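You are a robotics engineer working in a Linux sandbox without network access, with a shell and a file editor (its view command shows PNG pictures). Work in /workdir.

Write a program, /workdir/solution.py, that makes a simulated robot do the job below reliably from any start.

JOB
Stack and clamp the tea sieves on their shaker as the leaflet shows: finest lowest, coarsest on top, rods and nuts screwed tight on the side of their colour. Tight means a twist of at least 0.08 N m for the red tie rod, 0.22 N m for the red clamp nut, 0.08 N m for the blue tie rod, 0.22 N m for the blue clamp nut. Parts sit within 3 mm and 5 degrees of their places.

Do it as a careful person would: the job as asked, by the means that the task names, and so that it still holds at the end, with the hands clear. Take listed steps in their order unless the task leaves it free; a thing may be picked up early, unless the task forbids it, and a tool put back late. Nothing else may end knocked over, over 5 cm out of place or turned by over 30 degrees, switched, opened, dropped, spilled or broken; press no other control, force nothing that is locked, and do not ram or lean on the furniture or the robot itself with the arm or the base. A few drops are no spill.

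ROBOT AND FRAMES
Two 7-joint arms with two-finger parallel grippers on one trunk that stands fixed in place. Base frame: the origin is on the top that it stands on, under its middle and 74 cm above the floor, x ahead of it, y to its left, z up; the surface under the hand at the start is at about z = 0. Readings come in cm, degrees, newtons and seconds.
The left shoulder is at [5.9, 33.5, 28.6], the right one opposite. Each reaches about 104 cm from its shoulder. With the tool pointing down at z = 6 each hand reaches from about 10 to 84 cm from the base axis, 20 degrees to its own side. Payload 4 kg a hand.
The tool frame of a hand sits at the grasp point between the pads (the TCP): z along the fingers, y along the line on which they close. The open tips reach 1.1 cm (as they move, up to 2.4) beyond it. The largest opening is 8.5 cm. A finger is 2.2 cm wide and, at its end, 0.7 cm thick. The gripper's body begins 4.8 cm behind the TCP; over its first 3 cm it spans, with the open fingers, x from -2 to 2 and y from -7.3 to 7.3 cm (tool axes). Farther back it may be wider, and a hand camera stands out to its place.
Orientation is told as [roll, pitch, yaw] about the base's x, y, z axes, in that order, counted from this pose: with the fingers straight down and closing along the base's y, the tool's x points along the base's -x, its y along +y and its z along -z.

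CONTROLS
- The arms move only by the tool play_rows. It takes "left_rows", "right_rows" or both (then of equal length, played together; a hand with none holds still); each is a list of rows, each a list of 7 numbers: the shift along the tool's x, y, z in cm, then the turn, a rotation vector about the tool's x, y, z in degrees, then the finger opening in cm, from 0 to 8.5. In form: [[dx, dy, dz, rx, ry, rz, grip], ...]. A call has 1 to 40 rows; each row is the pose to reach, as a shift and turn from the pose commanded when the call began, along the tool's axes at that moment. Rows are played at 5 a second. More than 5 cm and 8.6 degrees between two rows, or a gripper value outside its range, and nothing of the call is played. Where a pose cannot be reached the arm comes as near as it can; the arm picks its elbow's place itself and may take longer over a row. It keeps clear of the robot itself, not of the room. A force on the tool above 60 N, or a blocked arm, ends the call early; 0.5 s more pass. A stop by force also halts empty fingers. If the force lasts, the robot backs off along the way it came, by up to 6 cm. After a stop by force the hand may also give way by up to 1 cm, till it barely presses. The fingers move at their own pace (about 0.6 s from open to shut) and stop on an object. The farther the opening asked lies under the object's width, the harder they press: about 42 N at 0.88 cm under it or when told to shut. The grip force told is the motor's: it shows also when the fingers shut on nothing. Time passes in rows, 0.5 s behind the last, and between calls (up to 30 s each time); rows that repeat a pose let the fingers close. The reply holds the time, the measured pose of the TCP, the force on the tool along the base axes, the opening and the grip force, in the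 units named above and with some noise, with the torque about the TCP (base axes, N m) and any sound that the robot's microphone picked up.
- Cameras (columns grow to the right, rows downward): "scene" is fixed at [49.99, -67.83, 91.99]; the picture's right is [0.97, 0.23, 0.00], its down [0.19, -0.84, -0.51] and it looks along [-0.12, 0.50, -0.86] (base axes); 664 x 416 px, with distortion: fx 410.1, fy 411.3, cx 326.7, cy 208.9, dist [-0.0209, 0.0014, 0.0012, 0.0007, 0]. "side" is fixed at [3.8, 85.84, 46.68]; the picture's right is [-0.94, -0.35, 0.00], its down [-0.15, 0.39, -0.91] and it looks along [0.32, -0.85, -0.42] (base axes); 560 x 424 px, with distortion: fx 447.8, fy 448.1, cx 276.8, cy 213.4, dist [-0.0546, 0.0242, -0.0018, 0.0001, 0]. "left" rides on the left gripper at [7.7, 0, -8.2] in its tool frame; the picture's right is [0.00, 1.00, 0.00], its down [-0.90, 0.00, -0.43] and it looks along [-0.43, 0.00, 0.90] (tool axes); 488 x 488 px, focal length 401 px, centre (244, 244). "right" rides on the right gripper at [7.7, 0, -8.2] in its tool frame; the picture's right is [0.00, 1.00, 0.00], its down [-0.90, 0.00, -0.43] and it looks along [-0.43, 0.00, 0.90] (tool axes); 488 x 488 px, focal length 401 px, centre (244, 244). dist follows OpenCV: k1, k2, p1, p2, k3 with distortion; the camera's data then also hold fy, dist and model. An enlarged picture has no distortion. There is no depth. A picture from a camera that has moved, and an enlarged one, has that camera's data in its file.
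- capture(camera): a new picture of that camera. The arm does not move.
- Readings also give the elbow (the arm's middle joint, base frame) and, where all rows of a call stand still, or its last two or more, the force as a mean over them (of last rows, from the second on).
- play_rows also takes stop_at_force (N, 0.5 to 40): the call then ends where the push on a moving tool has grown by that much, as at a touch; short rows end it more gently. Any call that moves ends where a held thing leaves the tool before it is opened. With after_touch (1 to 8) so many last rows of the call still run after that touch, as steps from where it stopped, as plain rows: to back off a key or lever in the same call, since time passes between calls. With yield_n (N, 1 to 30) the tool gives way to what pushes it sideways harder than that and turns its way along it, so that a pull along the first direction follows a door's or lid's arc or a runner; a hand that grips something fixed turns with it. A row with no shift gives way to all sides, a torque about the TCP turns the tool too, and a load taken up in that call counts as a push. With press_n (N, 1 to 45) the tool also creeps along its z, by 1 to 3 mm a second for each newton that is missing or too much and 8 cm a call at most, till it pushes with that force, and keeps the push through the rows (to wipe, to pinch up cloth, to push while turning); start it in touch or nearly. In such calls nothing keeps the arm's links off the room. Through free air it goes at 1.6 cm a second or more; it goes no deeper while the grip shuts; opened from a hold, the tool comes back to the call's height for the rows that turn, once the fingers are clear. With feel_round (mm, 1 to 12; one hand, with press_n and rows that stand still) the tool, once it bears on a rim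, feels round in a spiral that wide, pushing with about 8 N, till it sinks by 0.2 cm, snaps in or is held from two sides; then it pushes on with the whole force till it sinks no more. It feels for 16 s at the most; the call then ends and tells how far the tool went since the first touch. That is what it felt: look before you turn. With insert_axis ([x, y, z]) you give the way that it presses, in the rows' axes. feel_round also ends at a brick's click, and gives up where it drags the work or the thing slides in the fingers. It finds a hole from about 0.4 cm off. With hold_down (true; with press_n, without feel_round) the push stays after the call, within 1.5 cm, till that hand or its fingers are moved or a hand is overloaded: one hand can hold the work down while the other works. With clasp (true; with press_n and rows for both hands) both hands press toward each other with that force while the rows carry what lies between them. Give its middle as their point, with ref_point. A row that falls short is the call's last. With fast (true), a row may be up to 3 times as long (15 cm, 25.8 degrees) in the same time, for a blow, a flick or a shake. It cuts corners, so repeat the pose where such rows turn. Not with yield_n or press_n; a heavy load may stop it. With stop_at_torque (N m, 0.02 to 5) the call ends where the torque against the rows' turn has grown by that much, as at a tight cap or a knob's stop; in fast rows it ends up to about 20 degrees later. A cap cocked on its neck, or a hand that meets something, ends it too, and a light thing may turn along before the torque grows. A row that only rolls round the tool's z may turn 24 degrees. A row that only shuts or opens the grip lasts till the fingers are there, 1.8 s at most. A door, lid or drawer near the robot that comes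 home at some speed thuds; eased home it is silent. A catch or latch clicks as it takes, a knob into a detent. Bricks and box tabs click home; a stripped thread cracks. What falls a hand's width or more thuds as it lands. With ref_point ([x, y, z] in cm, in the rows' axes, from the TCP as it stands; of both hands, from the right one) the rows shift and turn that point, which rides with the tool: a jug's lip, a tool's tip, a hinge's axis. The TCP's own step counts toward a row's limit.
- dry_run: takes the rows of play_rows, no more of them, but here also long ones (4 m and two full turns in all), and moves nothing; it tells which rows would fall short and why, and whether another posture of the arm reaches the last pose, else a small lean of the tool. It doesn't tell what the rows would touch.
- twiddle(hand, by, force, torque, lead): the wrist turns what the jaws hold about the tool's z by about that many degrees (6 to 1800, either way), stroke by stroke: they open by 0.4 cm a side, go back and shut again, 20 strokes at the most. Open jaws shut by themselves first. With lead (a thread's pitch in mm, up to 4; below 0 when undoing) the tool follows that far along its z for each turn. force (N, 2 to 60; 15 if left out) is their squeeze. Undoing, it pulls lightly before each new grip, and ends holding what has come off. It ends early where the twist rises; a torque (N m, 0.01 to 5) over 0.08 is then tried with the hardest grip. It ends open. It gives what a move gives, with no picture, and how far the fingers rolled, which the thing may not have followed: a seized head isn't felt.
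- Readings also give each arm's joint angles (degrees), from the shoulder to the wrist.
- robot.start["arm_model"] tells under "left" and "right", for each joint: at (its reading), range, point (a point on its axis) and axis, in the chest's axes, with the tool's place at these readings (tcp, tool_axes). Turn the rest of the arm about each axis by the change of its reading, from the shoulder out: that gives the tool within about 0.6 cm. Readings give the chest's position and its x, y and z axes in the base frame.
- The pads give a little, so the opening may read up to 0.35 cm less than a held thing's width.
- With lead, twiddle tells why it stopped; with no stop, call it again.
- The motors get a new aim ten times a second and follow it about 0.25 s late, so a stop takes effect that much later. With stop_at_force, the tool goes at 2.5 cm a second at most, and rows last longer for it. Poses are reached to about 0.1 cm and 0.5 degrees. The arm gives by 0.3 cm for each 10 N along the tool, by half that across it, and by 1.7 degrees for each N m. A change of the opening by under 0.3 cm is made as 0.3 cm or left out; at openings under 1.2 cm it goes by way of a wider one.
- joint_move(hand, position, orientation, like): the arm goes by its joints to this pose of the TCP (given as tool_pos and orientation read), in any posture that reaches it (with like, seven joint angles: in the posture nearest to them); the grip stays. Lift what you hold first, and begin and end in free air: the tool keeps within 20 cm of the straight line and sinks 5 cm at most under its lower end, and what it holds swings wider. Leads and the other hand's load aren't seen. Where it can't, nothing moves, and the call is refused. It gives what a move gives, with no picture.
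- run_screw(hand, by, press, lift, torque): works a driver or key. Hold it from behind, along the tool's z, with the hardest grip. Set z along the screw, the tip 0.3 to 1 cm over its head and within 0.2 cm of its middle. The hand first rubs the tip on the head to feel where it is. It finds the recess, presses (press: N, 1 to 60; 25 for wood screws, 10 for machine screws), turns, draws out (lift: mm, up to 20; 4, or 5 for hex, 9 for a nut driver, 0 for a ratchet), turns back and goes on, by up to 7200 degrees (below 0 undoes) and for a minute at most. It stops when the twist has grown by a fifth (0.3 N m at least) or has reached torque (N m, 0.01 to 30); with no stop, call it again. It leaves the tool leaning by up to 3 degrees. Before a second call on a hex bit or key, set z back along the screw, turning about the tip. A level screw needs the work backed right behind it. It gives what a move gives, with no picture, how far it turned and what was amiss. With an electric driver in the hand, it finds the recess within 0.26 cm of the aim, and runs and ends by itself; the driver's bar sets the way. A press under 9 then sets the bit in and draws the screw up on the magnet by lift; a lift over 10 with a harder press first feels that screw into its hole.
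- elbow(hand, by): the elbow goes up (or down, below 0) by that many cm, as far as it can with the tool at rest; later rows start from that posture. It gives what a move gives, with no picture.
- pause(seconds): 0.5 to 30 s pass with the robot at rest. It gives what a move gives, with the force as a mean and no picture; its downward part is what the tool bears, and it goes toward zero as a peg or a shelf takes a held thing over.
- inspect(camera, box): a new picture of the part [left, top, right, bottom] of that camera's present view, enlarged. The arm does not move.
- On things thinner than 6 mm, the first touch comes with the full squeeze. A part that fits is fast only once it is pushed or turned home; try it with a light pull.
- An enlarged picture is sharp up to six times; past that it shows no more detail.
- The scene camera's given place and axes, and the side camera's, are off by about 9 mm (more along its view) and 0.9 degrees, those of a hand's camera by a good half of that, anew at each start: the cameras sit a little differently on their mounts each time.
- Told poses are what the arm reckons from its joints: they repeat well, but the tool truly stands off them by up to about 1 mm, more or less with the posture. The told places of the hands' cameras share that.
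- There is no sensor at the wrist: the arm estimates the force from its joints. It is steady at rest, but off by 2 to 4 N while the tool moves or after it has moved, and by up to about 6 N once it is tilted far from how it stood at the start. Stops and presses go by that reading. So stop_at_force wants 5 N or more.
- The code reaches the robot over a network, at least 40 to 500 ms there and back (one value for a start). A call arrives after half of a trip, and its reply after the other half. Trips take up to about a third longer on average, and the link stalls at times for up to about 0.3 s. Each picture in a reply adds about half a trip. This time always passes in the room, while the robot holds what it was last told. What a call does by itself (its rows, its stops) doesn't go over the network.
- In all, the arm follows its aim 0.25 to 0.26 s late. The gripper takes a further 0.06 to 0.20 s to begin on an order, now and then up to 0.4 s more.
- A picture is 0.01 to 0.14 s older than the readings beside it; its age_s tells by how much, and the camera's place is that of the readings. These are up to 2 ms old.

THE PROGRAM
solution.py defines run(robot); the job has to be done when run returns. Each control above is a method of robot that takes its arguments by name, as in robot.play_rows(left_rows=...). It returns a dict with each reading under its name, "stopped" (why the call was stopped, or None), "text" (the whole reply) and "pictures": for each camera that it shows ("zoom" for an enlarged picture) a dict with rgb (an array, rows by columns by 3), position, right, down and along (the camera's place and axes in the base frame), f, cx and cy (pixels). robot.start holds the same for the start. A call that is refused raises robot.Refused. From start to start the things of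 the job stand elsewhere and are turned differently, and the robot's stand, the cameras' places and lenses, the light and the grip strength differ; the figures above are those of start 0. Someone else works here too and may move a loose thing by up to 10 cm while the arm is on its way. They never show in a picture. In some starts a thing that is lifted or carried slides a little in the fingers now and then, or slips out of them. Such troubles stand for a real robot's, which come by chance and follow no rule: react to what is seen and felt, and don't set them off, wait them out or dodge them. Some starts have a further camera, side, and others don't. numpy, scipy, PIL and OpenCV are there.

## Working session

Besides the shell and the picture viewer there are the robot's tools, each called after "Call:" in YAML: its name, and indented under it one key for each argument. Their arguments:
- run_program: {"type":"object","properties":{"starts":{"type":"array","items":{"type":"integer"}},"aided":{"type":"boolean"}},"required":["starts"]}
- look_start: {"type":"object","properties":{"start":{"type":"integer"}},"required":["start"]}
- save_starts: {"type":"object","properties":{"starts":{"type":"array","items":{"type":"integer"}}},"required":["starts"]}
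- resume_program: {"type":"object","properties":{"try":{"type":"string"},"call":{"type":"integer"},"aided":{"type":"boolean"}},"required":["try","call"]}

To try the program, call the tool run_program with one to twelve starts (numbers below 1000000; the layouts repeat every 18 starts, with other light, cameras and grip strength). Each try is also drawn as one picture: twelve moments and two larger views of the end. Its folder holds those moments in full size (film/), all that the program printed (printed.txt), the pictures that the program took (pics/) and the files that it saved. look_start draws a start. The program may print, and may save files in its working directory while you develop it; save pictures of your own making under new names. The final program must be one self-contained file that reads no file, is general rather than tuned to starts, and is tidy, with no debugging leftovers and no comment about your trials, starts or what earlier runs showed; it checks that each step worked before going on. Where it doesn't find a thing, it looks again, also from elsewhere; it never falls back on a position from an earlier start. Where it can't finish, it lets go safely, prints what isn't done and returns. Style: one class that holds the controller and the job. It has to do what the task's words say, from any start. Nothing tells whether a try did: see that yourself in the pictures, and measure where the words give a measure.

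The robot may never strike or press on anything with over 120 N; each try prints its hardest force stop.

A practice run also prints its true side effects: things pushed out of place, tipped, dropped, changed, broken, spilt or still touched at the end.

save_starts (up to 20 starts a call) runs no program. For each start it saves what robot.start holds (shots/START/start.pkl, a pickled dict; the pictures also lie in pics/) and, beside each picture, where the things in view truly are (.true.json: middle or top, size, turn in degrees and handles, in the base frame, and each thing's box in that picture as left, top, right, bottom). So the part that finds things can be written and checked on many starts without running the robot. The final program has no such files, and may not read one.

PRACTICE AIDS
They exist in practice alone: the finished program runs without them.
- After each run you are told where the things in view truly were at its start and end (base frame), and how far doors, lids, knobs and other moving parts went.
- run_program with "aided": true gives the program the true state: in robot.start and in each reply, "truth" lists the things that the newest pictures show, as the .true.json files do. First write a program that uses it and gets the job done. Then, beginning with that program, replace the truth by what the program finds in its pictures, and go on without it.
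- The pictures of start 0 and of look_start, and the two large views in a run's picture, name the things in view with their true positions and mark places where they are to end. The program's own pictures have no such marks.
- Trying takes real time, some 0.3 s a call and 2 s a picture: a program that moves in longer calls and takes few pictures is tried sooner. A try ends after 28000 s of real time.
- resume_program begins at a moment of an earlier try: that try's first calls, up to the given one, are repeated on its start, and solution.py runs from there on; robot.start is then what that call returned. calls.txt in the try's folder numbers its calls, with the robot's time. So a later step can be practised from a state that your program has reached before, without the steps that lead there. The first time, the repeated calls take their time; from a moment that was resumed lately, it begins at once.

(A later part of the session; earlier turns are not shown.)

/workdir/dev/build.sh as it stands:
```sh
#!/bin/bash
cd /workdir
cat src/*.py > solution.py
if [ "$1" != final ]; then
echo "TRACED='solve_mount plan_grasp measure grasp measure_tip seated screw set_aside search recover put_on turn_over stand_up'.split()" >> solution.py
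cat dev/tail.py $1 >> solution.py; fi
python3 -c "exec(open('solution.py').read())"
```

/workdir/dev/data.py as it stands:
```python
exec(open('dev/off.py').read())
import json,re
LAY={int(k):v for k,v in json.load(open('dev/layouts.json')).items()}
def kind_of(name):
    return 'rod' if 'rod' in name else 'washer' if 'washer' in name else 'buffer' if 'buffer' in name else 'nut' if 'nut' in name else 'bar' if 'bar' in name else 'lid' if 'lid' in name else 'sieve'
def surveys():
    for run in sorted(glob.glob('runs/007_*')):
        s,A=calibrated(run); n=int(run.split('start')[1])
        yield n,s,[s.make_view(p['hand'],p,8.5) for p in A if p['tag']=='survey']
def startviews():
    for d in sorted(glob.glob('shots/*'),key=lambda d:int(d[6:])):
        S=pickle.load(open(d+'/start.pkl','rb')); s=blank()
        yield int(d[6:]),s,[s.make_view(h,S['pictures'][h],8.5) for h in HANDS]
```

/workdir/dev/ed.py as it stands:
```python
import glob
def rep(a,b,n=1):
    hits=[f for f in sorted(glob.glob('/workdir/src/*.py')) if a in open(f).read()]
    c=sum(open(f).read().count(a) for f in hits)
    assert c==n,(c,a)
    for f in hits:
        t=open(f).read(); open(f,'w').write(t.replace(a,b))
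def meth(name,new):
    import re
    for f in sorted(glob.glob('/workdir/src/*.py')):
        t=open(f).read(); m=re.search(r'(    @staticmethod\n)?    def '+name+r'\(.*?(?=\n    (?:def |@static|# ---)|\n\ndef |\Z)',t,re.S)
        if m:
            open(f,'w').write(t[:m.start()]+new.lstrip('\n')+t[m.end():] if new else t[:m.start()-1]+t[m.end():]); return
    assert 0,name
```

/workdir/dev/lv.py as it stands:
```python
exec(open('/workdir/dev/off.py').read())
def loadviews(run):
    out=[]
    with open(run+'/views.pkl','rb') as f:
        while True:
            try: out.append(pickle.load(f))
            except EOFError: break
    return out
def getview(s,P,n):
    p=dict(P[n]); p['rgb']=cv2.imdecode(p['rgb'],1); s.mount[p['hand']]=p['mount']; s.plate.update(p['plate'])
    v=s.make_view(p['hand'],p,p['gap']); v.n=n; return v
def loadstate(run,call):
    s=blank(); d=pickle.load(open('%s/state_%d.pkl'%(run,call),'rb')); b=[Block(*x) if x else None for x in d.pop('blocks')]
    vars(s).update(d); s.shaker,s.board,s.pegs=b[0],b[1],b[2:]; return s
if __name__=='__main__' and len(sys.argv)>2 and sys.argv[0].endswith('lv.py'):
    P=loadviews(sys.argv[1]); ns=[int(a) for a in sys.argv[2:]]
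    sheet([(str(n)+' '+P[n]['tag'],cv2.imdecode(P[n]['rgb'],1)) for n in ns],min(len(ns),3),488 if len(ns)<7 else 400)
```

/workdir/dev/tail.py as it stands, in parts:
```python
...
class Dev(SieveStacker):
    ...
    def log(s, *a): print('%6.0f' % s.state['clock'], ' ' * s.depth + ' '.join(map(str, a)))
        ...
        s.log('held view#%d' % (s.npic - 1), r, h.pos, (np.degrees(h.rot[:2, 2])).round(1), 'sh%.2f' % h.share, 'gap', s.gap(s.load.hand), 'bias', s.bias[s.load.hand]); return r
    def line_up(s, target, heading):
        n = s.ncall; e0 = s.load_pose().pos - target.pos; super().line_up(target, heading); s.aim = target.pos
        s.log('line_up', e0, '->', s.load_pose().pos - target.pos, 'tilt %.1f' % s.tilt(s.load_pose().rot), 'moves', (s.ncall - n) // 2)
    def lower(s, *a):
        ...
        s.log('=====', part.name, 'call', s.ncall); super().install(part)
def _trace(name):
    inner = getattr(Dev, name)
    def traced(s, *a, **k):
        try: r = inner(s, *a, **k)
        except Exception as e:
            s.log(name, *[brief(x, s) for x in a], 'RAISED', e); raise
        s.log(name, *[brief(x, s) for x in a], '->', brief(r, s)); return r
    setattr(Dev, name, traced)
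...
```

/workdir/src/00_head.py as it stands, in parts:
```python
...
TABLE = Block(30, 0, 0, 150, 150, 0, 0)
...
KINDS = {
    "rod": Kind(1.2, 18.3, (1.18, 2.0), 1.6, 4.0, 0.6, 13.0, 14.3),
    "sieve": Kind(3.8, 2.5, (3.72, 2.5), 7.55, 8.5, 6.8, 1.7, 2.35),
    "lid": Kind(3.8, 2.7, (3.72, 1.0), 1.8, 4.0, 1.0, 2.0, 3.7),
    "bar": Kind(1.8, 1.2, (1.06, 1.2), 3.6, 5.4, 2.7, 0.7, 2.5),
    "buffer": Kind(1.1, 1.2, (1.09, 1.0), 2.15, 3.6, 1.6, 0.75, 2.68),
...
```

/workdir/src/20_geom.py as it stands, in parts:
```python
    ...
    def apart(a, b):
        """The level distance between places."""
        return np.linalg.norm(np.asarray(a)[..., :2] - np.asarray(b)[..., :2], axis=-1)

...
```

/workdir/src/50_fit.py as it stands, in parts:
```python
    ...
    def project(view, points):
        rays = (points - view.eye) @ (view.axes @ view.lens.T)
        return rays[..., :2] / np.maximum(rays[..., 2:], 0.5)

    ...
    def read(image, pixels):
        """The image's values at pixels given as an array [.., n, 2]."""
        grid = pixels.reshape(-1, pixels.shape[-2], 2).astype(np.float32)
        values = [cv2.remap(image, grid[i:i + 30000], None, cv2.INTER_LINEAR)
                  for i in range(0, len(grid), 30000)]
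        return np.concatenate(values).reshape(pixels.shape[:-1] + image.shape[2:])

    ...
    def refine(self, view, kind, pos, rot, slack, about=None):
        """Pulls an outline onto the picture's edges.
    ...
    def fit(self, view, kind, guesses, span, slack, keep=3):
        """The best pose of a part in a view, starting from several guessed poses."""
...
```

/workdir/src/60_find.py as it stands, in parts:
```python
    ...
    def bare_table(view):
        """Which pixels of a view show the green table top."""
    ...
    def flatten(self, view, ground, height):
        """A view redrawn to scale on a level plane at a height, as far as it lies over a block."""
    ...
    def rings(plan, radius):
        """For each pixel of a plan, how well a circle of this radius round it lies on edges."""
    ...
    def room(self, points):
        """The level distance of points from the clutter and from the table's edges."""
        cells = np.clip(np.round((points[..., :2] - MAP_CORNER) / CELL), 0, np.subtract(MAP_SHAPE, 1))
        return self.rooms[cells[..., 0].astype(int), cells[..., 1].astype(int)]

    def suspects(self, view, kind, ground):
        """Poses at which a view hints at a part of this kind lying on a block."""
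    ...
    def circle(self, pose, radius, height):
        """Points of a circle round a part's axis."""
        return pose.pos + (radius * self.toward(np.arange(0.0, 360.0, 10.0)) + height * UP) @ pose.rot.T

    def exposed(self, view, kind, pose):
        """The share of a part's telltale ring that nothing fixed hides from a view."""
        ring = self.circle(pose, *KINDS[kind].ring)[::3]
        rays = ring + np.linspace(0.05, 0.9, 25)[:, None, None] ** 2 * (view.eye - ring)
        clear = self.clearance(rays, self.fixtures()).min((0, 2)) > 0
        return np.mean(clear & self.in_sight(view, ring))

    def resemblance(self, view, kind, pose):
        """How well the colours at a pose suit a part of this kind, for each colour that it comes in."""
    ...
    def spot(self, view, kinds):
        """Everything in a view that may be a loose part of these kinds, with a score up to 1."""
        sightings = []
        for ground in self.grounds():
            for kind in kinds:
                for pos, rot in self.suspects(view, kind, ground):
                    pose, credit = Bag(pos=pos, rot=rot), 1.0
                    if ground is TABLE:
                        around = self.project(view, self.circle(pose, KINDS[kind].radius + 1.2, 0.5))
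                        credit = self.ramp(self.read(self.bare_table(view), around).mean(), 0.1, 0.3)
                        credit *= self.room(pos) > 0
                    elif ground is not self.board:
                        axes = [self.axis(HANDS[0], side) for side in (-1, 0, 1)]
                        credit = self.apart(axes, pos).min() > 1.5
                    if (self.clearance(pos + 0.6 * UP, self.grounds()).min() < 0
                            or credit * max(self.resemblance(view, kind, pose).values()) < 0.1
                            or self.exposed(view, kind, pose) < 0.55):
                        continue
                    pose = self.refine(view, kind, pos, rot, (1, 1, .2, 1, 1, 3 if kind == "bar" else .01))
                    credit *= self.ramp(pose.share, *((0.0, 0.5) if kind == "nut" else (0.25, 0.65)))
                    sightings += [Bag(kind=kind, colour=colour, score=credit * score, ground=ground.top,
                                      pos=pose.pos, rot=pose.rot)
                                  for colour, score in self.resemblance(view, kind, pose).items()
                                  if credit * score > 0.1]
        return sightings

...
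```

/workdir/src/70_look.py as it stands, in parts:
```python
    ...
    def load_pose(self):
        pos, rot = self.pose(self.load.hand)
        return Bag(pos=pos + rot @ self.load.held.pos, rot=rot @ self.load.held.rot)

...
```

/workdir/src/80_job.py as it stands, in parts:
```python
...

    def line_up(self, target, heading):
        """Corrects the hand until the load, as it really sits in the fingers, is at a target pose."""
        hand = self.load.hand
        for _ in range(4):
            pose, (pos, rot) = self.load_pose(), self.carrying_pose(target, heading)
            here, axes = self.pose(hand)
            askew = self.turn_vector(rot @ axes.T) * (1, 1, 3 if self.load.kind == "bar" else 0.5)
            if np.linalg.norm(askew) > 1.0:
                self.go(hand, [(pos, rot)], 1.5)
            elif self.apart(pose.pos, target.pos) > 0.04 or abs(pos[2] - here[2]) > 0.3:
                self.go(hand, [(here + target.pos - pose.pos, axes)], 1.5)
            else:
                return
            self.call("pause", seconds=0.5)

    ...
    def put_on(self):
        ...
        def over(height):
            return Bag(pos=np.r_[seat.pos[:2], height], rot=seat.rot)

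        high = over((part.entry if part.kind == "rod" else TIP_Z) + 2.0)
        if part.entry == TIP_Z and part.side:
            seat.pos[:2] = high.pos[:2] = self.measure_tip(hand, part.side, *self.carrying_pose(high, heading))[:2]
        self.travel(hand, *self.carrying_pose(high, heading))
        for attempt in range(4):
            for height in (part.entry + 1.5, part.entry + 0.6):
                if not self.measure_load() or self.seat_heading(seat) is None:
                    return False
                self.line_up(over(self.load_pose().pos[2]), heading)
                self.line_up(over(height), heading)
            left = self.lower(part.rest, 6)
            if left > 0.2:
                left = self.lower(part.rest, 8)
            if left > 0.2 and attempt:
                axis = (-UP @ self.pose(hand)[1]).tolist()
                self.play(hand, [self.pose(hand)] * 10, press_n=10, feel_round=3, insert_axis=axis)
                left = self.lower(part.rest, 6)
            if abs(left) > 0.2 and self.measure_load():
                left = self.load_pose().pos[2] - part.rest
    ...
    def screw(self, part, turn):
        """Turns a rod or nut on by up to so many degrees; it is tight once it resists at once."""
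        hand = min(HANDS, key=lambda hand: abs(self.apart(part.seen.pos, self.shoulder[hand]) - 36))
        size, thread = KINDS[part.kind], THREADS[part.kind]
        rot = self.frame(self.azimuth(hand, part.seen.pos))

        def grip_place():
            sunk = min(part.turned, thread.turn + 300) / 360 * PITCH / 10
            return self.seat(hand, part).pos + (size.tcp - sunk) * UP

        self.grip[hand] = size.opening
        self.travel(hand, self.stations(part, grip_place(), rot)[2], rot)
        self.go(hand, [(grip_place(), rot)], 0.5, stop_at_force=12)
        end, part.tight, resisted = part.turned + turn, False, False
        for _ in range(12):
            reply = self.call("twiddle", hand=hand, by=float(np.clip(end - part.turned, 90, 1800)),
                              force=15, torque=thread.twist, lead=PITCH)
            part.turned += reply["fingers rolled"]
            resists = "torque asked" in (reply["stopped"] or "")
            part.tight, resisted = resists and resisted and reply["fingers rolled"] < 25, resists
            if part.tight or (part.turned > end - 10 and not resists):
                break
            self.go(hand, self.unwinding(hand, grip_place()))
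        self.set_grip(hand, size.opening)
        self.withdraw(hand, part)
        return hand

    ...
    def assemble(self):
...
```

View /workdir/runs/013_start8/film.png

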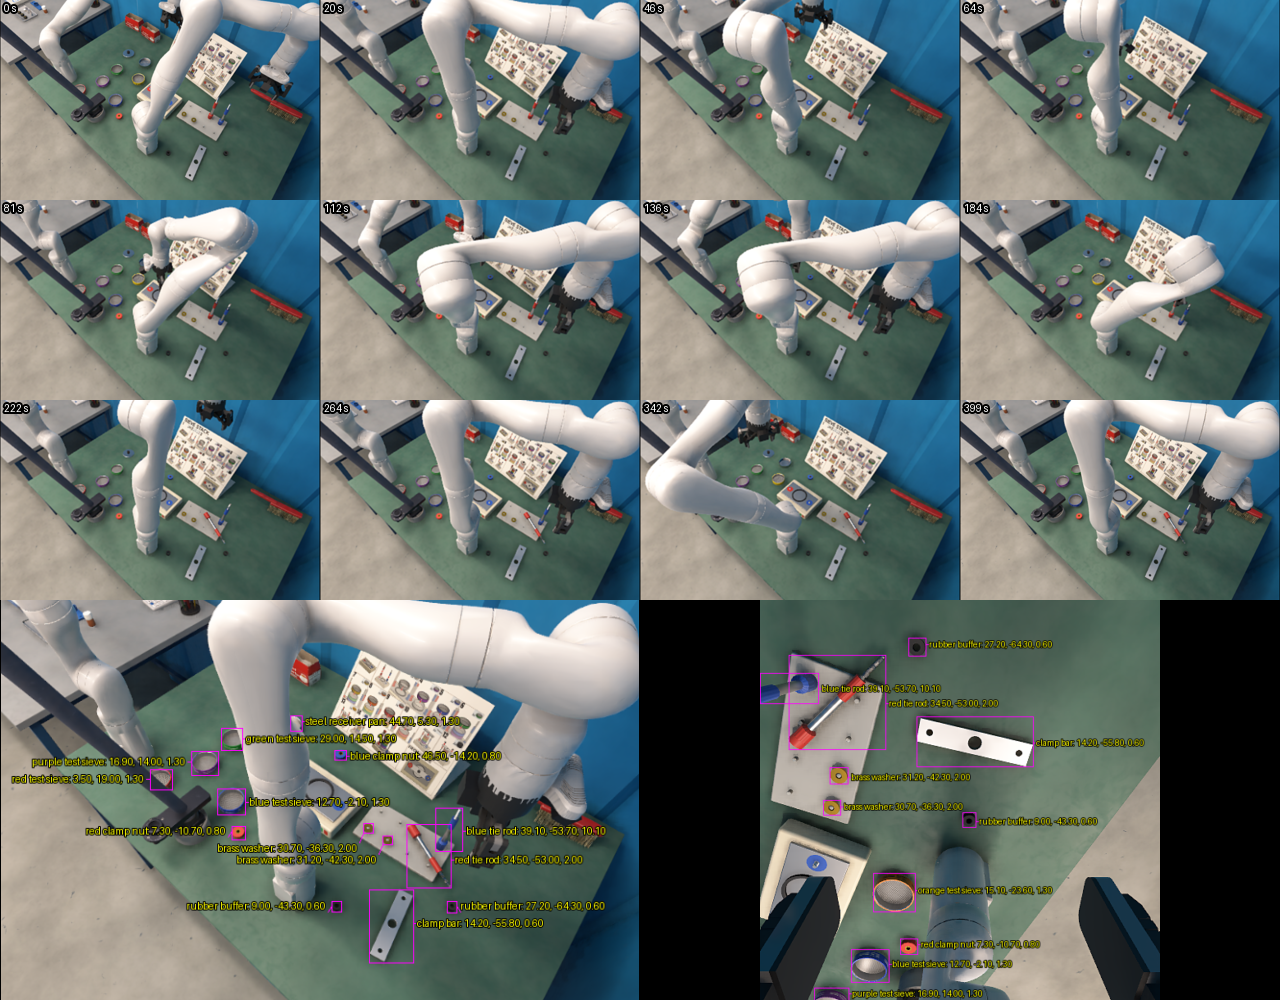

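View /workdir/dev/m.png

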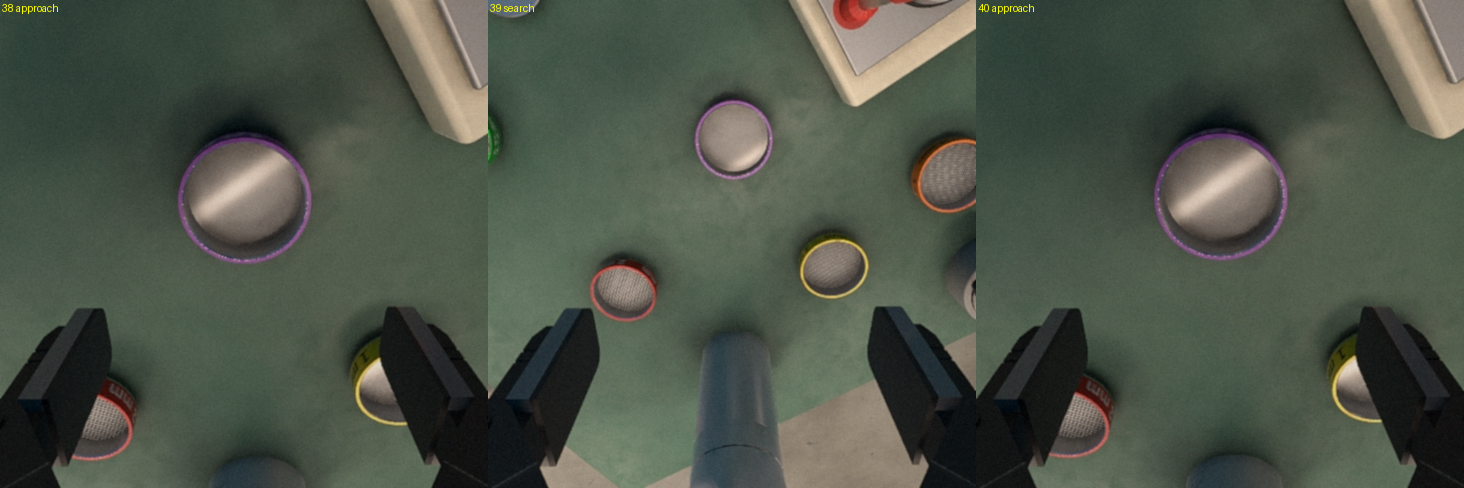

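```bash
cd /workdir && sed -n 76,142p runs/013_start4/log.txt | cut -c1-200; grep -n "held view" runs/013_start4/log.txt | cut -c1-140; sed -n 78,86p runs/013_start8/calls.txt | cut -c1-200
```

```text
   952 ===== purple sieve call 245
   952 plan_grasp purple sieve -> <hand=left heading=351.00 pitch=0 cost=0.59 gap=1.26>
   961 stock [40] purple_sieve:None buffer_of_the_red_rod:[22.8 32.8 -0. ]0.43
   965 stock [41] purple_sieve:[36.1 30.3  0.1]0.59 buffer_of_the_red_rod:[ 24. -39.   1.]0.33
   965 search purple sieve [36.   30.19 -0.  ] -> None
   965 plan_grasp purple sieve -> <hand=left heading=351.00 pitch=0 cost=0.51 gap=1.41>
   970 stock [42] purple_sieve:None buffer_of_the_red_rod:[22.9 32.7 -0. ]0.49
   975 stock [43] purple_sieve:[36.1 30.3  0.1]0.66 buffer_of_the_red_rod:[ 24. -39.   1.]0.33
   975 search purple sieve [36.08 30.34  0.14] -> None
   975 plan_grasp purple sieve -> <hand=left heading=351.00 pitch=0 cost=0.52 gap=1.39>
   980 stock [44] purple_sieve:None buffer_of_the_red_rod:[22.8 32.8 -0. ]0.48
   984 stock [45] purple_sieve:[36.  30.3  0.1]0.61 buffer_of_the_red_rod:[ 24. -39.   1.]0.33
   984 search purple sieve [36.08 30.34  0.13] -> None
   984 plan_grasp purple sieve -> <hand=left heading=351.00 pitch=0 cost=0.52 gap=1.39>
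   989 stock [46] purple_sieve:None
   994 stock [47] purple_sieve:[36.1 30.3  0.1]0.63
   994 search purple sieve [36.05 30.34  0.13] -> None
   994 plan_grasp purple sieve -> <hand=left heading=351.00 pitch=0 cost=0.52 gap=1.39>
   998 stock [48] purple_sieve:None buffer_of_the_red_rod:[22.8 32.7 -0. ]0.45
  1003 stock [49] purple_sieve:[36.1 30.3  0.1]0.64 buffer_of_the_red_rod:[ 24. -39.   1.]0.33
  1003 search purple sieve [36.06 30.33  0.12] -> None
  1003 plan_grasp purple sieve -> <hand=left heading=351.00 pitch=0 cost=0.52 gap=1.40>
  1008 stock [50] purple_sieve:[36.1 30.4  0.1]0.75 buffer_of_the_red_rod:[22.8 32.8 -0. ]0.49
  1010 measure view#51 sieve <[36.06 30.38  0.06] lean[0.2 0.5]> (0) 0.80 -> <[36.07 30.37  0.05] lean[-0.   0.1] sh0.80>
  1010 plan_grasp purple sieve -> <hand=left heading=351.00 pitch=0 cost=0.55 gap=1.33>
  1015 measure view#52 sieve <[36.07 30.37  0.05] lean[-0.   0.1]> (0) 0.50 -> <[36.07 30.35  0.02] lean[-0.1  0. ] sh0.77>
  1024 grasp purple sieve <hand=left heading=351.00 pitch=0 cost=0.55 gap=1.33> -> True
  1031 held view#53 True [-0.01 -0.02  2.29] [-0.2  0. ] sh0.77 gap 7.58 bias [-0.01  0.03 -0.  ]
  1034 line_up [0.09 0.03 0.  ] -> [ 0.01 -0.02 -0.02] tilt 0.3 moves 1
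  1045 line_up [ 0.01 -0.02 16.34] -> [ 0.04  0.06 -0.05] tilt 0.3 moves 4
  1046 held view#54 True [-0.02 -0.02  2.29] [-0.2  0. ] sh0.77 gap 7.58 bias [-0.02  0.05  0.  ]
  1055 line_up [0.03 0.08 0.  ] -> [-0.01  0.06 -0.02] tilt 0.3 moves 4
  1058 line_up [-0.01  0.06  0.84] -> [-0.01 -0.    0.02] tilt 0.3 moves 1
  1060 * 315 play_rows left [34.52 -5.05  9.22] F [-0.6, 0.7, 2.8] gap 7.58 q7 -29.7 stopped in row 9 (left hand): ASKED; the comm {'stopped in row 9 (left hand)': "the force on the tool changed by as
  1060 lower (6.9, 6) 0.03 off [ 0.   -0.03] gap 7.58
  1063 put_on -> True
  1064 measure view#55 sieve <[34.51 -5.01  6.9 ] lean[0. 0.]> (6.90) 0.60 -> <[34.51 -5.03  6.94] lean[-0.1 -0. ] sh0.77>
  1064 seated left purple sieve -> True
  1064 ===== blue sieve call 319
  1064 plan_grasp blue sieve -> <hand=right heading=45.00 pitch=0 cost=0.53 gap=1.33>
  1087 stock [56] blue_sieve:None
  1092 stock [57] blue_sieve:[15.4  0.9  0.1]0.77 buffer_of_the_red_rod:[ 23.5 -38.6   1. ]0.83 washer_of_the_red_rod:None
  1092 search blue sieve [15.34  0.8   0.06] -> None
  1092 plan_grasp blue sieve -> <hand=right heading=45.00 pitch=0 cost=0.51 gap=1.37>
  1098 stock [58] blue_sieve:None washer_of_the_red_rod:None
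  1103 stock [59] blue_sieve:[15.4  0.9  0.1]0.79 washer_of_the_red_rod:[ 22.4 -31.9   1.8]0.25
  1103 search blue sieve [15.44  0.88  0.11] -> None
  1103 plan_grasp blue sieve -> <hand=right heading=45.00 pitch=0 cost=0.51 gap=1.37>
  1109 stock [60] blue_sieve:None
  1114 stock [61] blue_sieve:[15.5  0.9  0.1]0.78
  1114 search blue sieve [15.44  0.86  0.11] -> None
  1114 plan_grasp blue sieve -> <hand=right heading=45.00 pitch=0 cost=0.51 gap=1.36>
  1120 stock [62] blue_sieve:[15.7  0.9 -0.1]0.23
  1122 measure view#63 sieve <[15.68  0.91 -0.1 ] lean[-0.  -0.1]> (0) 0.80 -> <[15.48  0.81  0.06] lean[-0.1  0. ] sh0.82>
  1122 plan_grasp blue sieve -> <hand=right heading=45.00 pitch=0 cost=0.52 gap=1.34>
  1128 measure view#64 sieve <[15.48  0.81  0.06] lean[-0.1  0. ]> (0) 0.50 -> <[15.47  0.82  0.05] lean[-0.1  0.1] sh0.85>
  1137 grasp blue sieve <hand=right heading=45.00 pitch=0 cost=0.52 gap=1.34> -> True
  1142 held view#65 True [-0.02  0.01  2.36] [-0.1  0.1] sh0.80 gap 7.58 bias [ 0.02 -0.08 -0.14]
  1152 line_up [0.   0.06 0.  ] -> [0.04 0.01 0.02] tilt 0.2 moves 4
  1158 line_up [ 0.04  0.01 14.37] -> [0.02 0.02 0.04] tilt 0.2 moves 2
  1159 held view#66 True [-0.03  0.01  2.36] [-0.   0.1] sh0.89 gap 7.58 bias [ 0.04 -0.04 -0.12]
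  1168 line_up [0.03 0.06 0.  ] -> [-0.04 -0.07  0.02] tilt 0.2 moves 4
  1177 line_up [-0.04 -0.07  0.98] -> [-0.01  0.01 -0.02] tilt 0.2 moves 4
  1180 * 387 play_rows right [34.64 -5.05 11.2 ] F [-0.2, 1.1, 2.1] gap 7.58 q7 30.7 stopped in row 9 (right hand): ASKED; the com {'stopped in row 9 (right hand)': "the force on the tool changed by a
  1180 lower (8.8, 6) 0.04 off [ 0.03 -0.  ] gap 7.58
  1183 put_on -> True
  1184 measure view#67 sieve <[34.6  -5.07  8.8 ] lean[0. 0.]> (8.80) 0.60 -> <[34.61 -5.09  8.83] lean[0.  0.1] sh0.79>
11:   196 held view#23 True [-0.1   0.01 14.38] [-0.2  0. ] sh0.83 gap 1.59 bias [ 0.03 -0.04 -0.09]
14:   214 held view#24 True [-0.11  0.01 14.42] [-0.2  0. ] sh0.80 gap 1.59 bias [ 0.05 -0.06 -0.09]
39:   531 held view#31 True [ 0.02  0.01 14.43] [-0.5 -0. ] sh0.87 gap 1.59 bias [ 0.02 -0.07 -0.12]
42:   550 held view#32 True [ 0.01  0.02 14.47] [-0.5 -0. ] sh0.88 gap 1.59 bias [ 0.05 -0.05 -0.13]
65:   926 held view#37 True [-0.06 -0.01  2.96] [ 0.4 -0.1] sh0.86 gap 7.44 bias [-0.03  0.02 -0.03]
68:   938 held view#38 True [-0.06 -0.01  2.96] [ 0.4 -0.1] sh0.89 gap 7.44 bias [-0.05  0.01  0.02]
103:  1031 held view#53 True [-0.01 -0.02  2.29] [-0.2  0. ] sh0.77 gap 7.58 bias [-0.01  0.03 -0.  ]
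106:  1046 held view#54 True [-0.02 -0.02  2.29] [-0.2  0. ] sh0.77 gap 7.58 bias [-0.02  0.05  0.  ]
133:  1142 held view#65 True [-0.02  0.01  2.36] [-0.1  0.1] sh0.80 gap 7.58 bias [ 0.02 -0.08 -0.14]
136:  1159 held view#66 True [-0.03  0.01  2.36] [-0.   0.1] sh0.89 gap 7.58 bias [ 0.04 -0.04 -0.12]
151:  1226 held view#71 True [ 0.11 -0.01  2.36] [-4.1 -0.2] sh0.67 gap 7.58 bias [-0.01 -0.01 -0.03]
154:  1238 held view#72 True [ 0.12 -0.01  2.35] [-4.1 -0.2] sh0.73 gap 7.58 bias [0.01 0.04 0.01]
169:  1300 held view#77 True [-0.02  0.01  2.37] [-0.1  0.3] sh0.75 gap 7.51 bias [ 0.02 -0.08 -0.11]
172:  1314 held view#78 True [-0.01  0.01  2.37] [-0.2  0.3] sh0.77 gap 7.51 bias [ 0.03 -0.05 -0.11]
187:  1370 held view#83 True [ 0.06 -0.01  2.37] [-0.3  0. ] sh0.74 gap 7.55 bias [-0.02  0.04  0.  ]
190:  1390 held view#84 True [ 0.06 -0.01  2.37] [-0.3  0. ] sh0.76 gap 7.55 bias [-0.01  0.02  0.01]
205:  1464 held view#89 True [0.05 0.02 2.38] [-0.2 -0.1] sh0.73 gap 7.58 bias [ 0.05 -0.05 -0.15]
208:  1484 held view#90 True [0.03 0.02 2.39] [-0.1 -0.1] sh0.79 gap 7.58 bias [ 0.05 -0.04 -0.13]
223:  1549 held view#95 True [-0.02 -0.    3.73] [-0.1 -0.3] sh0.74 gap 1.78 bias [ 0.01  0.03 -0.02]
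226:  1560 held view#96 True [-0.01 -0.    3.72] [-0.2 -0.3] sh0.74 gap 1.78 bias [-0.03 -0.01 -0.01]
245:  1627 held view#103 True [-0.32  0.02  2.76] [9.2 0.1] sh0.74 gap 3.33 bias [ 0.07 -0.06 -0.1 ]
246:  1635 held view#104 True [-0.34  0.01  2.77] [9.7 0.4] sh0.70 gap 3.33 bias [ 0.03 -0.08 -0.09]
256:  1690 held view#108 True [-0.05  0.01  2.58] [ 0.3 -0.2] sh0.75 gap 3.59 bias [-0.02  0.03 -0.01]
259:  1704 held view#109 True [-0.05  0.01  2.59] [ 0.3 -0.1] sh0.75 gap 3.59 bias [-0.04  0.02  0.01]
275:  1779 held view#115 True [0.2  0.01 2.86] [-13.   0.] sh0.95 gap 2.11 bias [ 0.01 -0.09 -0.14]
278:  1798 held view#116 True [0.18 0.01 2.89] [-12.8   0. ] sh0.94 gap 2.11 bias [ 0.03 -0.07 -0.11]
282:  1822 held view#117 True [0.18 0.01 2.89] [-13.    0.1] sh0.83 gap 2.11 bias [ 0.02 -0.11 -0.09]
294:  1863 held view#123 True [-0.06  0.01  2.71] [ 0.3 -0.3] sh0.83 gap 2.11 bias [ 0.03 -0.09 -0.14]
297:  1882 held view#124 True [-0.07  0.01  2.72] [ 0.4 -0.2] sh0.79 gap 2.11 bias [ 0.01 -0.08 -0.11]
312:  1964 held view#130 True [-0.   -0.02  2.07] [0.1 0.2] sh0.98 gap 2.59 bias [-0.04  0.03  0.  ]
315:  1981 held view#131 True [ 0.   -0.02  2.06] [0.  0.3] sh0.98 gap 2.59 bias [-0.01  0.01 -0.  ]
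331:  2031 held view#137 True [ 0.   -0.01  2.01] [-0.2  0.3] sh0.99 gap 2.59 bias [-0.01  0.03  0.01]
334:  2039 held view#138 True [ 0.01 -0.02  2.  ] [-0.4  0.5] sh0.99 gap 2.59 bias [-0.02  0.01 -0.01]
349:  2084 held view#144 True [ 0.11 -0.02  2.58] [-0.1  0.2] sh0.75 gap 3.4 bias [-0.01  0.01  0.01]
352:  2097 held view#145 True [ 0.12 -0.02  2.57] [-0.2  0.1] sh0.77 gap 3.4 bias [-0.03  0.02  0.  ]
374:  2366 held view#159 True [-0.04  0.    2.57] [-0.1  0. ] sh0.73 gap 3.4 bias [ 0.03 -0.07 -0.14]
377:  2373 held view#160 True [-0.03  0.    2.56] [-0.1  0. ] sh0.75 gap 3.4 bias [ 0.01 -0.08 -0.1 ]
78 176.2 s play_rows
79 181.3 s play_rows
80 182.8 s play_rows
81 184.4 s play_rows
82 186.2 s play_rows
83 187.8 s play_rows
84 190.8 s play_rows
85 192.1 s pause
86 192.3 s capture
```

```bash
cd /workdir && cat > dev/t3.py <<'EOF'
exec(open('dev/lv.py').read())
for run,call,ns in (('runs/013_start0',221,(38,39)),('runs/013_start4',245,(40,50)),('runs/013_start4',319,(56,62))):
  s=loadstate(run,call); P=loadviews(run)
  for n in ns:
    v=getview(s,P,n)
    for pos,rot in s.suspects(v,'sieve',TABLE):
        pose=Bag(pos=pos,rot=rot)
        around = s.project(v, s.circle(pose, 5, 0.5))
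        f=s.refine(v,'sieve',pos,rot,(1,1,.2,1,1,.01))
        print(n,pos,'bare %.2f'%s.read(s.bare_table(v), around).mean(),'room',s.room(pos).round(1),'exp %.2f'%s.exposed(v,'sieve',pose),{k:round(float(x),2) for k,x in s.resemblance(v,'sieve',pose).items() if x>.05},f.pos,round(f.share,2))
    plan=s.flatten(v,TABLE,2.5)
    print([ (r,round(float(s.rings(plan,r).max()),2)) for r in (3.4,3.5,3.6,3.66,3.72,3.8,3.9)])
EOF
python3 dev/t3.py
```

```text
38 [30.92 16.45  0.  ] bare 0.75 room 29.3 exp 1.00 {'purple': 0.67, 'steel': 0.33} [30.99 16.39  0.09] 0.36
38 [12.05 15.57  0.  ] bare 0.56 room 20.0 exp 0.33 {'yellow': 0.99, 'green': 0.06} [12.06 15.41  0.  ] 0.6
38 [23.67 37.32  0.  ] bare 0.31 room 28.0 exp 0.42 {'red': 0.93, 'orange': 0.06} [23.38 37.53  0.05] 0.65
38 [14.55 14.7   0.  ] bare 0.70 room 22.5 exp 0.42 {'yellow': 0.1, 'steel': 0.27} [14.7 14.7 -0. ] 0.35
38 [24.55 35.2   0.  ] bare 0.46 room 30.5 exp 0.42 {'green': 0.06, 'steel': 0.57} [24.73 35.12 -0.  ] 0.32
38 [16.17 14.95  0.  ] bare 0.74 room 24.0 exp 0.50 {'steel': 0.3} [16.28 14.81  0.02] 0.19
[(3.4, 0.79), (3.5, 0.9), (3.6, 0.99), (3.66, 1.02), (3.72, 1.01), (3.8, 0.94), (3.9, 1.06)]
39 [12.33 15.31  0.  ] bare 0.70 room 20.5 exp 1.00 {'orange': 0.1, 'yellow': 0.85, 'steel': 0.15} [12.12 15.36  0.06] 0.64
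39 [30.83 16.43  0.  ] bare 0.98 room 29.3 exp 1.00 {'purple': 0.92, 'steel': 0.08} [30.66 16.54  0.13] 0.76
39 [23.7  37.56  0.  ] bare 0.68 room 28.0 exp 1.00 {'red': 1.0, 'orange': 0.16} [23.45 37.51  0.07] 0.42
39 [14.83 -0.19  0.  ] bare 0.56 room 24.2 exp 0.67 {'red': 0.16, 'orange': 0.96, 'yellow': 0.05} [14.74 -0.07  0.  ] 0.35
39 [15.95  0.43  0.  ] bare 0.61 room 25.1 exp 0.75 {'green': 0.11, 'steel': 0.89} [15.94  0.28  0.01] 0.32
39 [22.95 -1.57  0.  ] bare 0.49 room 31.8 exp 0.75 {'steel': 1.0} [23.02 -1.53 -0.  ] 0.19
39 [30.08  0.81  0.  ] bare 0.27 room 30.0 exp 0.08 {'orange': 0.15, 'yellow': 0.08, 'steel': 0.85} [30.    0.78 -0.01] 0.19
39 [35.95  9.43  0.  ] bare 0.56 room 24.0 exp 0.92 {'steel': 1.0} [35.89  9.38  0.02] 0.16
39 [-9.05 47.43  0.  ] bare 0.22 room -0.3 exp 0.00 {'steel': 0.99} [-8.87 47.28 -0.02] 0.23
39 [-12.67  42.06   0.  ] bare 0.00 room -4.0 exp 0.00 {'steel': 1.0} [-12.73  41.96   0.01] 0.22
[(3.4, 0.89), (3.5, 0.98), (3.6, 1.04), (3.66, 1.05), (3.72, 1.03), (3.8, 0.94), (3.9, 1.09)]
40 [36.28 30.3   0.  ] bare 0.75 room 32.5 exp 1.00 {'blue': 0.19, 'purple': 0.21, 'steel': 0.79} [36.37 30.29  0.03] 0.36
40 [19.53 31.55  0.  ] bare 0.65 room 28.0 exp 1.00 {'red': 1.0, 'orange': 0.13} [19.57 31.37  0.11] 0.61
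40 [21.9  31.17  0.  ] bare 0.72 room 30.5 exp 1.00 {'steel': 1.0} [21.78 31.16 -0.07] 0.34
40 [29.4 43.8  0. ] bare 0.58 room 21.5 exp 0.58 {'green': 0.23, 'steel': 0.77} [29.25 43.85 -0.02] 0.31
40 [32.03 16.92  0.  ] bare 0.50 room 28.3 exp 0.50 {'orange': 0.96, 'yellow': 0.13} [32.05 16.99 -0.  ] 0.39
40 [33.28 17.8   0.  ] bare 0.50 room 27.4 exp 0.58 {'green': 0.14, 'steel': 0.45} [33.33 17.71  0.01] 0.33
40 [27.4 44.8  0. ] bare 0.58 room 20.5 exp 0.25 {'steel': 0.3} [27.55 44.93  0.03] 0.43
[(3.4, 0.84), (3.5, 0.92), (3.6, 0.99), (3.66, 1.03), (3.72, 1.01), (3.8, 1.06), (3.9, 1.08)]
50 [36.21 30.28  0.  ] bare 0.75 room 33.0 exp 1.00 {'purple': 1.0} [36.06 30.38  0.06] 0.79
50 [19.46 31.16  0.  ] bare 0.66 room 28.0 exp 1.00 {'red': 0.99, 'orange': 0.17} [19.48 31.2   0.06] 0.44
50 [21.84 31.28  0.  ] bare 0.69 room 30.5 exp 1.00 {'steel': 1.0} [21.84 31.26 -0.  ] 0.35
50 [29.46 43.53  0.  ] bare 0.74 room 22.0 exp 0.67 {'green': 0.08, 'steel': 0.92} [29.61 43.57  0.  ] 0.22
50 [27.59 45.03  0.  ] bare 0.57 room 20.5 exp 0.33 {'green': 0.97} [27.61 44.96  0.02] 0.45
50 [32.09 16.91  0.  ] bare 0.50 room 28.3 exp 0.50 {'red': 0.07, 'orange': 1.0, 'yellow': 0.09} [32.12 16.75  0.05] 0.75
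50 [33.71 17.78  0.  ] bare 0.50 room 27.4 exp 0.58 {'green': 0.18, 'steel': 0.82} [33.69 17.74  0.  ] 0.3
[(3.4, 0.82), (3.5, 0.93), (3.6, 0.99), (3.66, 1.03), (3.72, 1.02), (3.8, 1.05), (3.9, 1.09)]
56 [15.67  0.88  0.  ] bare 0.79 room 24.5 exp 1.00 {'blue': 0.98} [15.71  0.87 -0.05] 0.34
56 [ 6.3  -0.12  0.  ] bare 0.58 room 16.1 exp 0.67 {'green': 0.25, 'steel': 0.7} [ 6.36 -0.15  0.02] 0.19
56 [ 2.67 -0.87  0.  ] bare 0.56 room 12.0 exp 0.00 {'steel': 0.3} [ 2.63 -0.81 -0.02] 0.21
56 [22.92  1.51  0.  ] bare 0.50 room 31.8 exp 0.83 {'steel': 1.0} [22.92  1.52  0.04] 0.11
56 [-1.95 -4.12  0.  ] bare 0.31 room 6.8 exp 0.00 {'steel': 1.0} [-1.77 -4.11  0.  ] 0.2
[(3.4, 0.85), (3.5, 0.92), (3.6, 1.02), (3.66, 1.04), (3.72, 0.99), (3.8, 1.0), (3.9, 1.03)]
62 [15.71  0.95  0.  ] bare 0.75 room 24.5 exp 1.00 {'blue': 0.83, 'steel': 0.17} [15.68  0.91 -0.1 ] 0.36
62 [ 6.21 -0.18  0.  ] bare 0.58 room 15.6 exp 0.67 {'green': 0.22, 'steel': 0.78} [ 6.28 -0.15 -0.  ] 0.19
62 [ 2.71 -0.8   0.  ] bare 0.56 room 12.0 exp 0.00 {'steel': 0.3} [ 2.63 -0.76  0.02] 0.22
62 [22.96  1.57  0.  ] bare 0.50 room 31.8 exp 0.83 {'steel': 1.0} [22.96  1.55  0.01] 0.13
62 [-2.04 -4.3   0.  ] bare 0.31 room 6.6 exp 0.00 {'steel': 1.0} [-1.92 -4.31  0.02] 0.16
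[(3.4, 0.86), (3.5, 0.9), (3.6, 1.03), (3.66, 1.05), (3.72, 0.99), (3.8, 1.0), (3.9, 1.03)]
```

```bash
cd /workdir && cat > dev/e1.py <<'EOF'
exec(open('dev/ed.py').read())
rep('''pose = self.refine(view, kind, pos, rot, (1, 1, .2, 1, 1, 3 if kind == "bar" else .01))''',
    '''pose = self.fit(view, kind, [(pos, rot)], 0.5, (1, 1, .2, 1, 1, 3 if kind == "bar" else .01))''')
rep('''    def line_up(self, target, heading):''','''    def line_up(self, target, heading, within):''')
rep('''self.apart(pose.pos, target.pos) > 0.04 or''','''self.apart(pose.pos, target.pos) > within or''')
rep('''                self.line_up(over(self.load_pose().pos[2]), heading)
                self.line_up(over(height), heading)
''','''                self.line_up(over(self.load_pose().pos[2]), heading, 0.2)
                self.line_up(over(height), heading, within)
''')
rep('''for height in (part.entry + 1.5, part.entry + 0.6):''','''for height, within in ((part.entry + 1.5, 0.2), (part.entry + 0.6, 0.05)):''')
rep('''force=15, torque''','''force=40 if resisted else 15, torque''')
EOF
python3 dev/e1.py
python3 - <<'EOF'
t=open('/workdir/dev/tail.py').read()
t=t.replace("def line_up(s, target, heading):","def line_up(s, target, heading, within):").replace("super().line_up(target, heading)","super().line_up(target, heading, within)").replace("        s.log('line_up', e0","        if within < .1: s.log('line_up', e0")
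t=t.replace("def _trace(name):","""    def assemble(s):
        try: super().assemble()
        except Exception: traceback.print_exc(file=sys.stdout); raise
def _trace(name):""")
open('/workdir/dev/tail.py','w').write(t)
EOF
cat > dev/t3.py <<'EOF'
exec(open('dev/lv.py').read())
for run,call,ns in (('runs/013_start0',221,(38,39)),('runs/013_start4',245,(40,50)),('runs/013_start4',319,(56,57,62))):
  s=loadstate(run,call); P=loadviews(run)
  for n in ns:
    v=getview(s,P,n); t=time.time()
    print(n,[(x.kind,x.colour,x.pos.round(1).tolist(),round(float(x.score),2)) for x in s.spot(v,[k for k in KINDS if k!='rod']) if x.score>.2],'%.1fs'%(time.time()-t))
EOF
python3 dev/t3.py; cat dev/t.py; python3 dev/t.py 2>&1 | tail -30 | cut -c1-250
```

```text
38 [('sieve', 'purple', [30.7, 16.5, 0.1], 0.7)] 0.5s
39 [('sieve', 'yellow', [12.1, 15.4, 0.1], 0.85), ('sieve', 'purple', [30.7, 16.5, 0.1], 0.87), ('sieve', 'red', [23.5, 37.5, 0.0], 0.46), ('sieve', 'red', [14.5, -0.2, 0.1], 0.27), ('sieve', 'orange', [14.5, -0.2, 0.1], 0.86), ('buffer', 'black', [10.8, -0.1, -0.0], 0.2)] 1.3s
40 [('sieve', 'purple', [36.0, 30.4, 0.0], 0.93), ('sieve', 'red', [19.6, 31.4, 0.1], 0.89), ('sieve', 'steel', [21.4, 31.2, -0.0], 0.38), ('sieve', 'steel', [33.1, 17.6, -0.0], 0.26), ('lid', 'steel', [17.7, 31.5, -0.0], 0.46), ('buffer', 'black', [34.5, 17.6, -0.0], 0.4), ('buffer', 'black', [22.8, 33.3, 0.0], 0.38)] 0.7s
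50 [('sieve', 'purple', [36.1, 30.4, 0.1], 0.91), ('sieve', 'red', [19.6, 31.4, 0.1], 0.96), ('sieve', 'steel', [21.4, 31.2, 0.0], 0.36), ('sieve', 'steel', [33.1, 17.7, 0.0], 0.35), ('lid', 'steel', [17.7, 31.5, 0.0], 0.4), ('buffer', 'black', [22.7, 33.3, -0.0], 0.52), ('buffer', 'black', [28.7, 17.0, -0.0], 0.37)] 0.6s
56 [('sieve', 'blue', [15.5, 0.9, 0.2], 0.97)] 0.6s
57 [('sieve', 'blue', [15.4, 0.9, 0.1], 0.92), ('bar', 'steel', [23.5, -38.5, 1.0], 0.26), ('buffer', 'black', [23.5, -38.6, 1.0], 1.0), ('washer', 'brass', [22.6, -25.9, 1.8], 0.38), ('washer', 'brass', [22.4, -31.8, 1.8], 0.24), ('sieve', 'steel', [33.6, -4.4, 5.1], 0.5)] 1.5s
62 [('sieve', 'blue', [15.5, 0.8, 0.2], 0.97), ('buffer', 'black', [16.9, -2.3, -0.0], 0.3)] 0.5s
exec(open('dev/data.py').read())
ims=[]
for n,s,V in surveys():
    t=time.time(); print('==',n,s.find_shaker(V),'%.1fs'%(time.time()-t)); t=time.time(); s.learn_table(V); print(np.array(s.board),s.find_board(V).share,'%.1fs'%(time.time()-t))
    o=[]
    for p in s.parts:
        T=[t for t in LAY[n] if kind_of(t['name'])==p.kind and (p.kind not in('sieve','nut','rod') or p.colour in t['name'])]
        e=min([s.apart(t['centre'],p.seen.pos) for t in T]+[99]) if p.seen else -1
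        o.append(f"{p.colour[:3]}{p.kind[:3]}:{p.seen.score if p.seen else 0:.2f}"+(f"(!{e:.1f})" if not 0<=e<.3 else ''))
    print(' '.join(o))
    print('  false:',' '.join(f"{t.colour[:3]}{t.kind[:3]}:{t.score:.2f}@{t.pos.round(0)}" for t in s.things if t.score>.15 and not any(t is p.seen for p in s.parts) and not (t.colour in('red','orange') and t.kind=='sieve')))
    ims.append(np.clip(128+s.rooms*8+40*np.sign(s.rooms),0,255).astype(np.uint8)[::-1,::-1])
cv2.imwrite('dev/m.png',np.vstack([np.hstack(ims[:3]),np.hstack(ims[3:])]))
v=V[7]; b=s.find_board(V); im=overlay(s,v,'board',b); im2=overlay(s,V[5],'board',b)
for pg in s.pegs: cv2.circle(im2,tuple(s.project(V[5],np.array([pg.x,pg.y,1.8])).round().astype(int)),1,(255,0,0),-1)
M=cv2.imread('dev/m.png'); M=np.vstack([M,cv2.resize(np.hstack([im,im2])[...,::-1],(1260,630))]); cv2.imwrite('dev/m.png',M)
== 0 (array([34.53, -5.28,  5.  ]), np.float64(92.0)) 1.2s
[ 29.61 -33.37  83.71  12.     6.5    0.     1.  ] 0.93231946 16.0s
redrod:0.87 blurod:0.78 stesie:0.80 pursie:0.46 blusie:0.63 gresie:0.64 yelsie:0.59 orasie:0.80 redsie:0.56 stelid:0.91 stebar:0.76 blabuf:0.93 blabuf:0.92 brawas:0.89 brawas:0.75 rednut:0.89 blunut:0.62(!99.0)
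  false: stelid:0.31@[12. 14.  0.] blunut:0.31@[ 35. -11.   5.] brawas:0.17@[ 32. -36.   2.]
== 1 (array([34.68, 14.69,  5.  ]), np.float64(90.0)) 1.1s
[ 28.72 -14.6   91.61  12.     6.5    0.     1.  ] 0.63507676 15.7s
redrod:0.91 blurod:0.81 stesie:0.90 pursie:0.75 blusie:0.85 gresie:0.72 yelsie:0.92 orasie:0.91 redsie:0.79 stelid:0.91 stebar:0.94 blabuf:0.94 blabuf:0.94 brawas:0.80 brawas:0.63 rednut:0.87 blunut:0.67(!99.0)
  false: blabuf:0.31@[ 47. -14.  -0.] stesie:0.20@[ 70. -38.   0.] brawas:0.17@[ 32. -17.   2.] stelid:0.15@[ 70. -38.  -0.]
== 13 (array([ 34.63, -25.25,   5.  ]), np.float64(90.0)) 0.9s
[ 34.69 -50.6   95.18  12.     6.5    0.     1.  ] 0.6529766 14.7s
redrod:0.90 blurod:0.87 stesie:0.75 pursie:0.66 blusie:0.73 gresie:0.63 yelsie:0.85 orasie:0.77 redsie:0.63 stelid:0.91 stebar:0.91 blabuf:0.95 blabuf:0.91 brawas:0.89 brawas:0.74 rednut:0.90 blunut:0.89(!99.0)
  false: rednut:0.58@[ 39. -54.   1.] blabuf:0.23@[ 41. -54.   1.] stesie:0.21@[ 18. -22.   0.] rednut:0.20@[ 44. -52.  -0.] blabuf:0.30@[ 21. -70.  -0.] brawas:0.18@[ 39. -54.   2.]
== 4 (array([34.54, -5.38,  5.  ]), np.float64(92.0)) 1.0s
[ 25.97 -34.84  88.03  12.     6.5    0.     1.  ] 0.4554453 15.7s
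redrod:0.90 blurod:0.50 stesie:0.83 pursie:0.68 blusie:0.73 gresie:0.65 yelsie:0.93 orasie:0.89 redsie:0.90 stelid:0.91 stebar:0.95 blabuf:0.95(!0.3) blabuf:0.91 brawas:0.87 brawas:0.95 rednut:0.93 blunut:0.89(!99.0)
  false: rednut:0.29@[ 30. -39.   1.] stesie:0.26@[27. 45.  0.] blabuf:0.41@[ 30. -45.   1.] rednut:0.16@[ 27. -43.   1.] blabuf:0.24@[51.  2. -0.] stesie:0.17@[15.  1.  0.] brawas:0.15@[ 29. -38.   2.] brawas:0.15@[47.  6.  0.]
== 7 (array([34.24, 24.87,  5.  ]), np.float64(90.0)) 1.1s
[30.51 -2.51 92.53 12.    6.5   0.    1.  ] 0.67144895 14.2s
redrod:0.94 blurod:0.70 stesie:0.91 pursie:0.79 blusie:0.71 gresie:0.84 yelsie:0.85 orasie:0.79 redsie:0.73 stelid:0.83 stebar:0.80 blabuf:0.91 blabuf:0.81 brawas:0.90 brawas:0.63 rednut:0.90 blunut:0.86(!99.0)
  false: 
== 8 (array([ 29.56, -20.29,   5.  ]), np.float64(90.0)) 0.9s
[ 34.78 -44.96  94.69  12.     6.5    0.     1.  ] 0.7263112 16.0s
redrod:0.88 blurod:0.84 stesie:0.88 pursie:0.69 blusie:0.78 gresie:0.66 yelsie:0.86 orasie:0.51(!99.0) redsie:0.66 stelid:0.94 stebar:0.91 blabuf:0.91 blabuf:0.94 brawas:0.89 brawas:0.85 rednut:0.89 blunut:0.88
  false: brawas:0.34@[ 21. -54.  -0.] yelsie:0.39@[ 15. -24.   0.] blunut:0.35@[ 39. -54.   1.] stesie:0.33@[ 15. -24.   0.] rednut:0.22@[ 38. -48.   1.] rednut:0.17@[ 39. -55.   1.] blunut:0.16@[ 45. -52.  -0.] rednut:0.15@[ 44. -45.  -0.] stesie:0.
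```

```bash
cd /workdir && dev/build.sh
```

```text
(no output)
```

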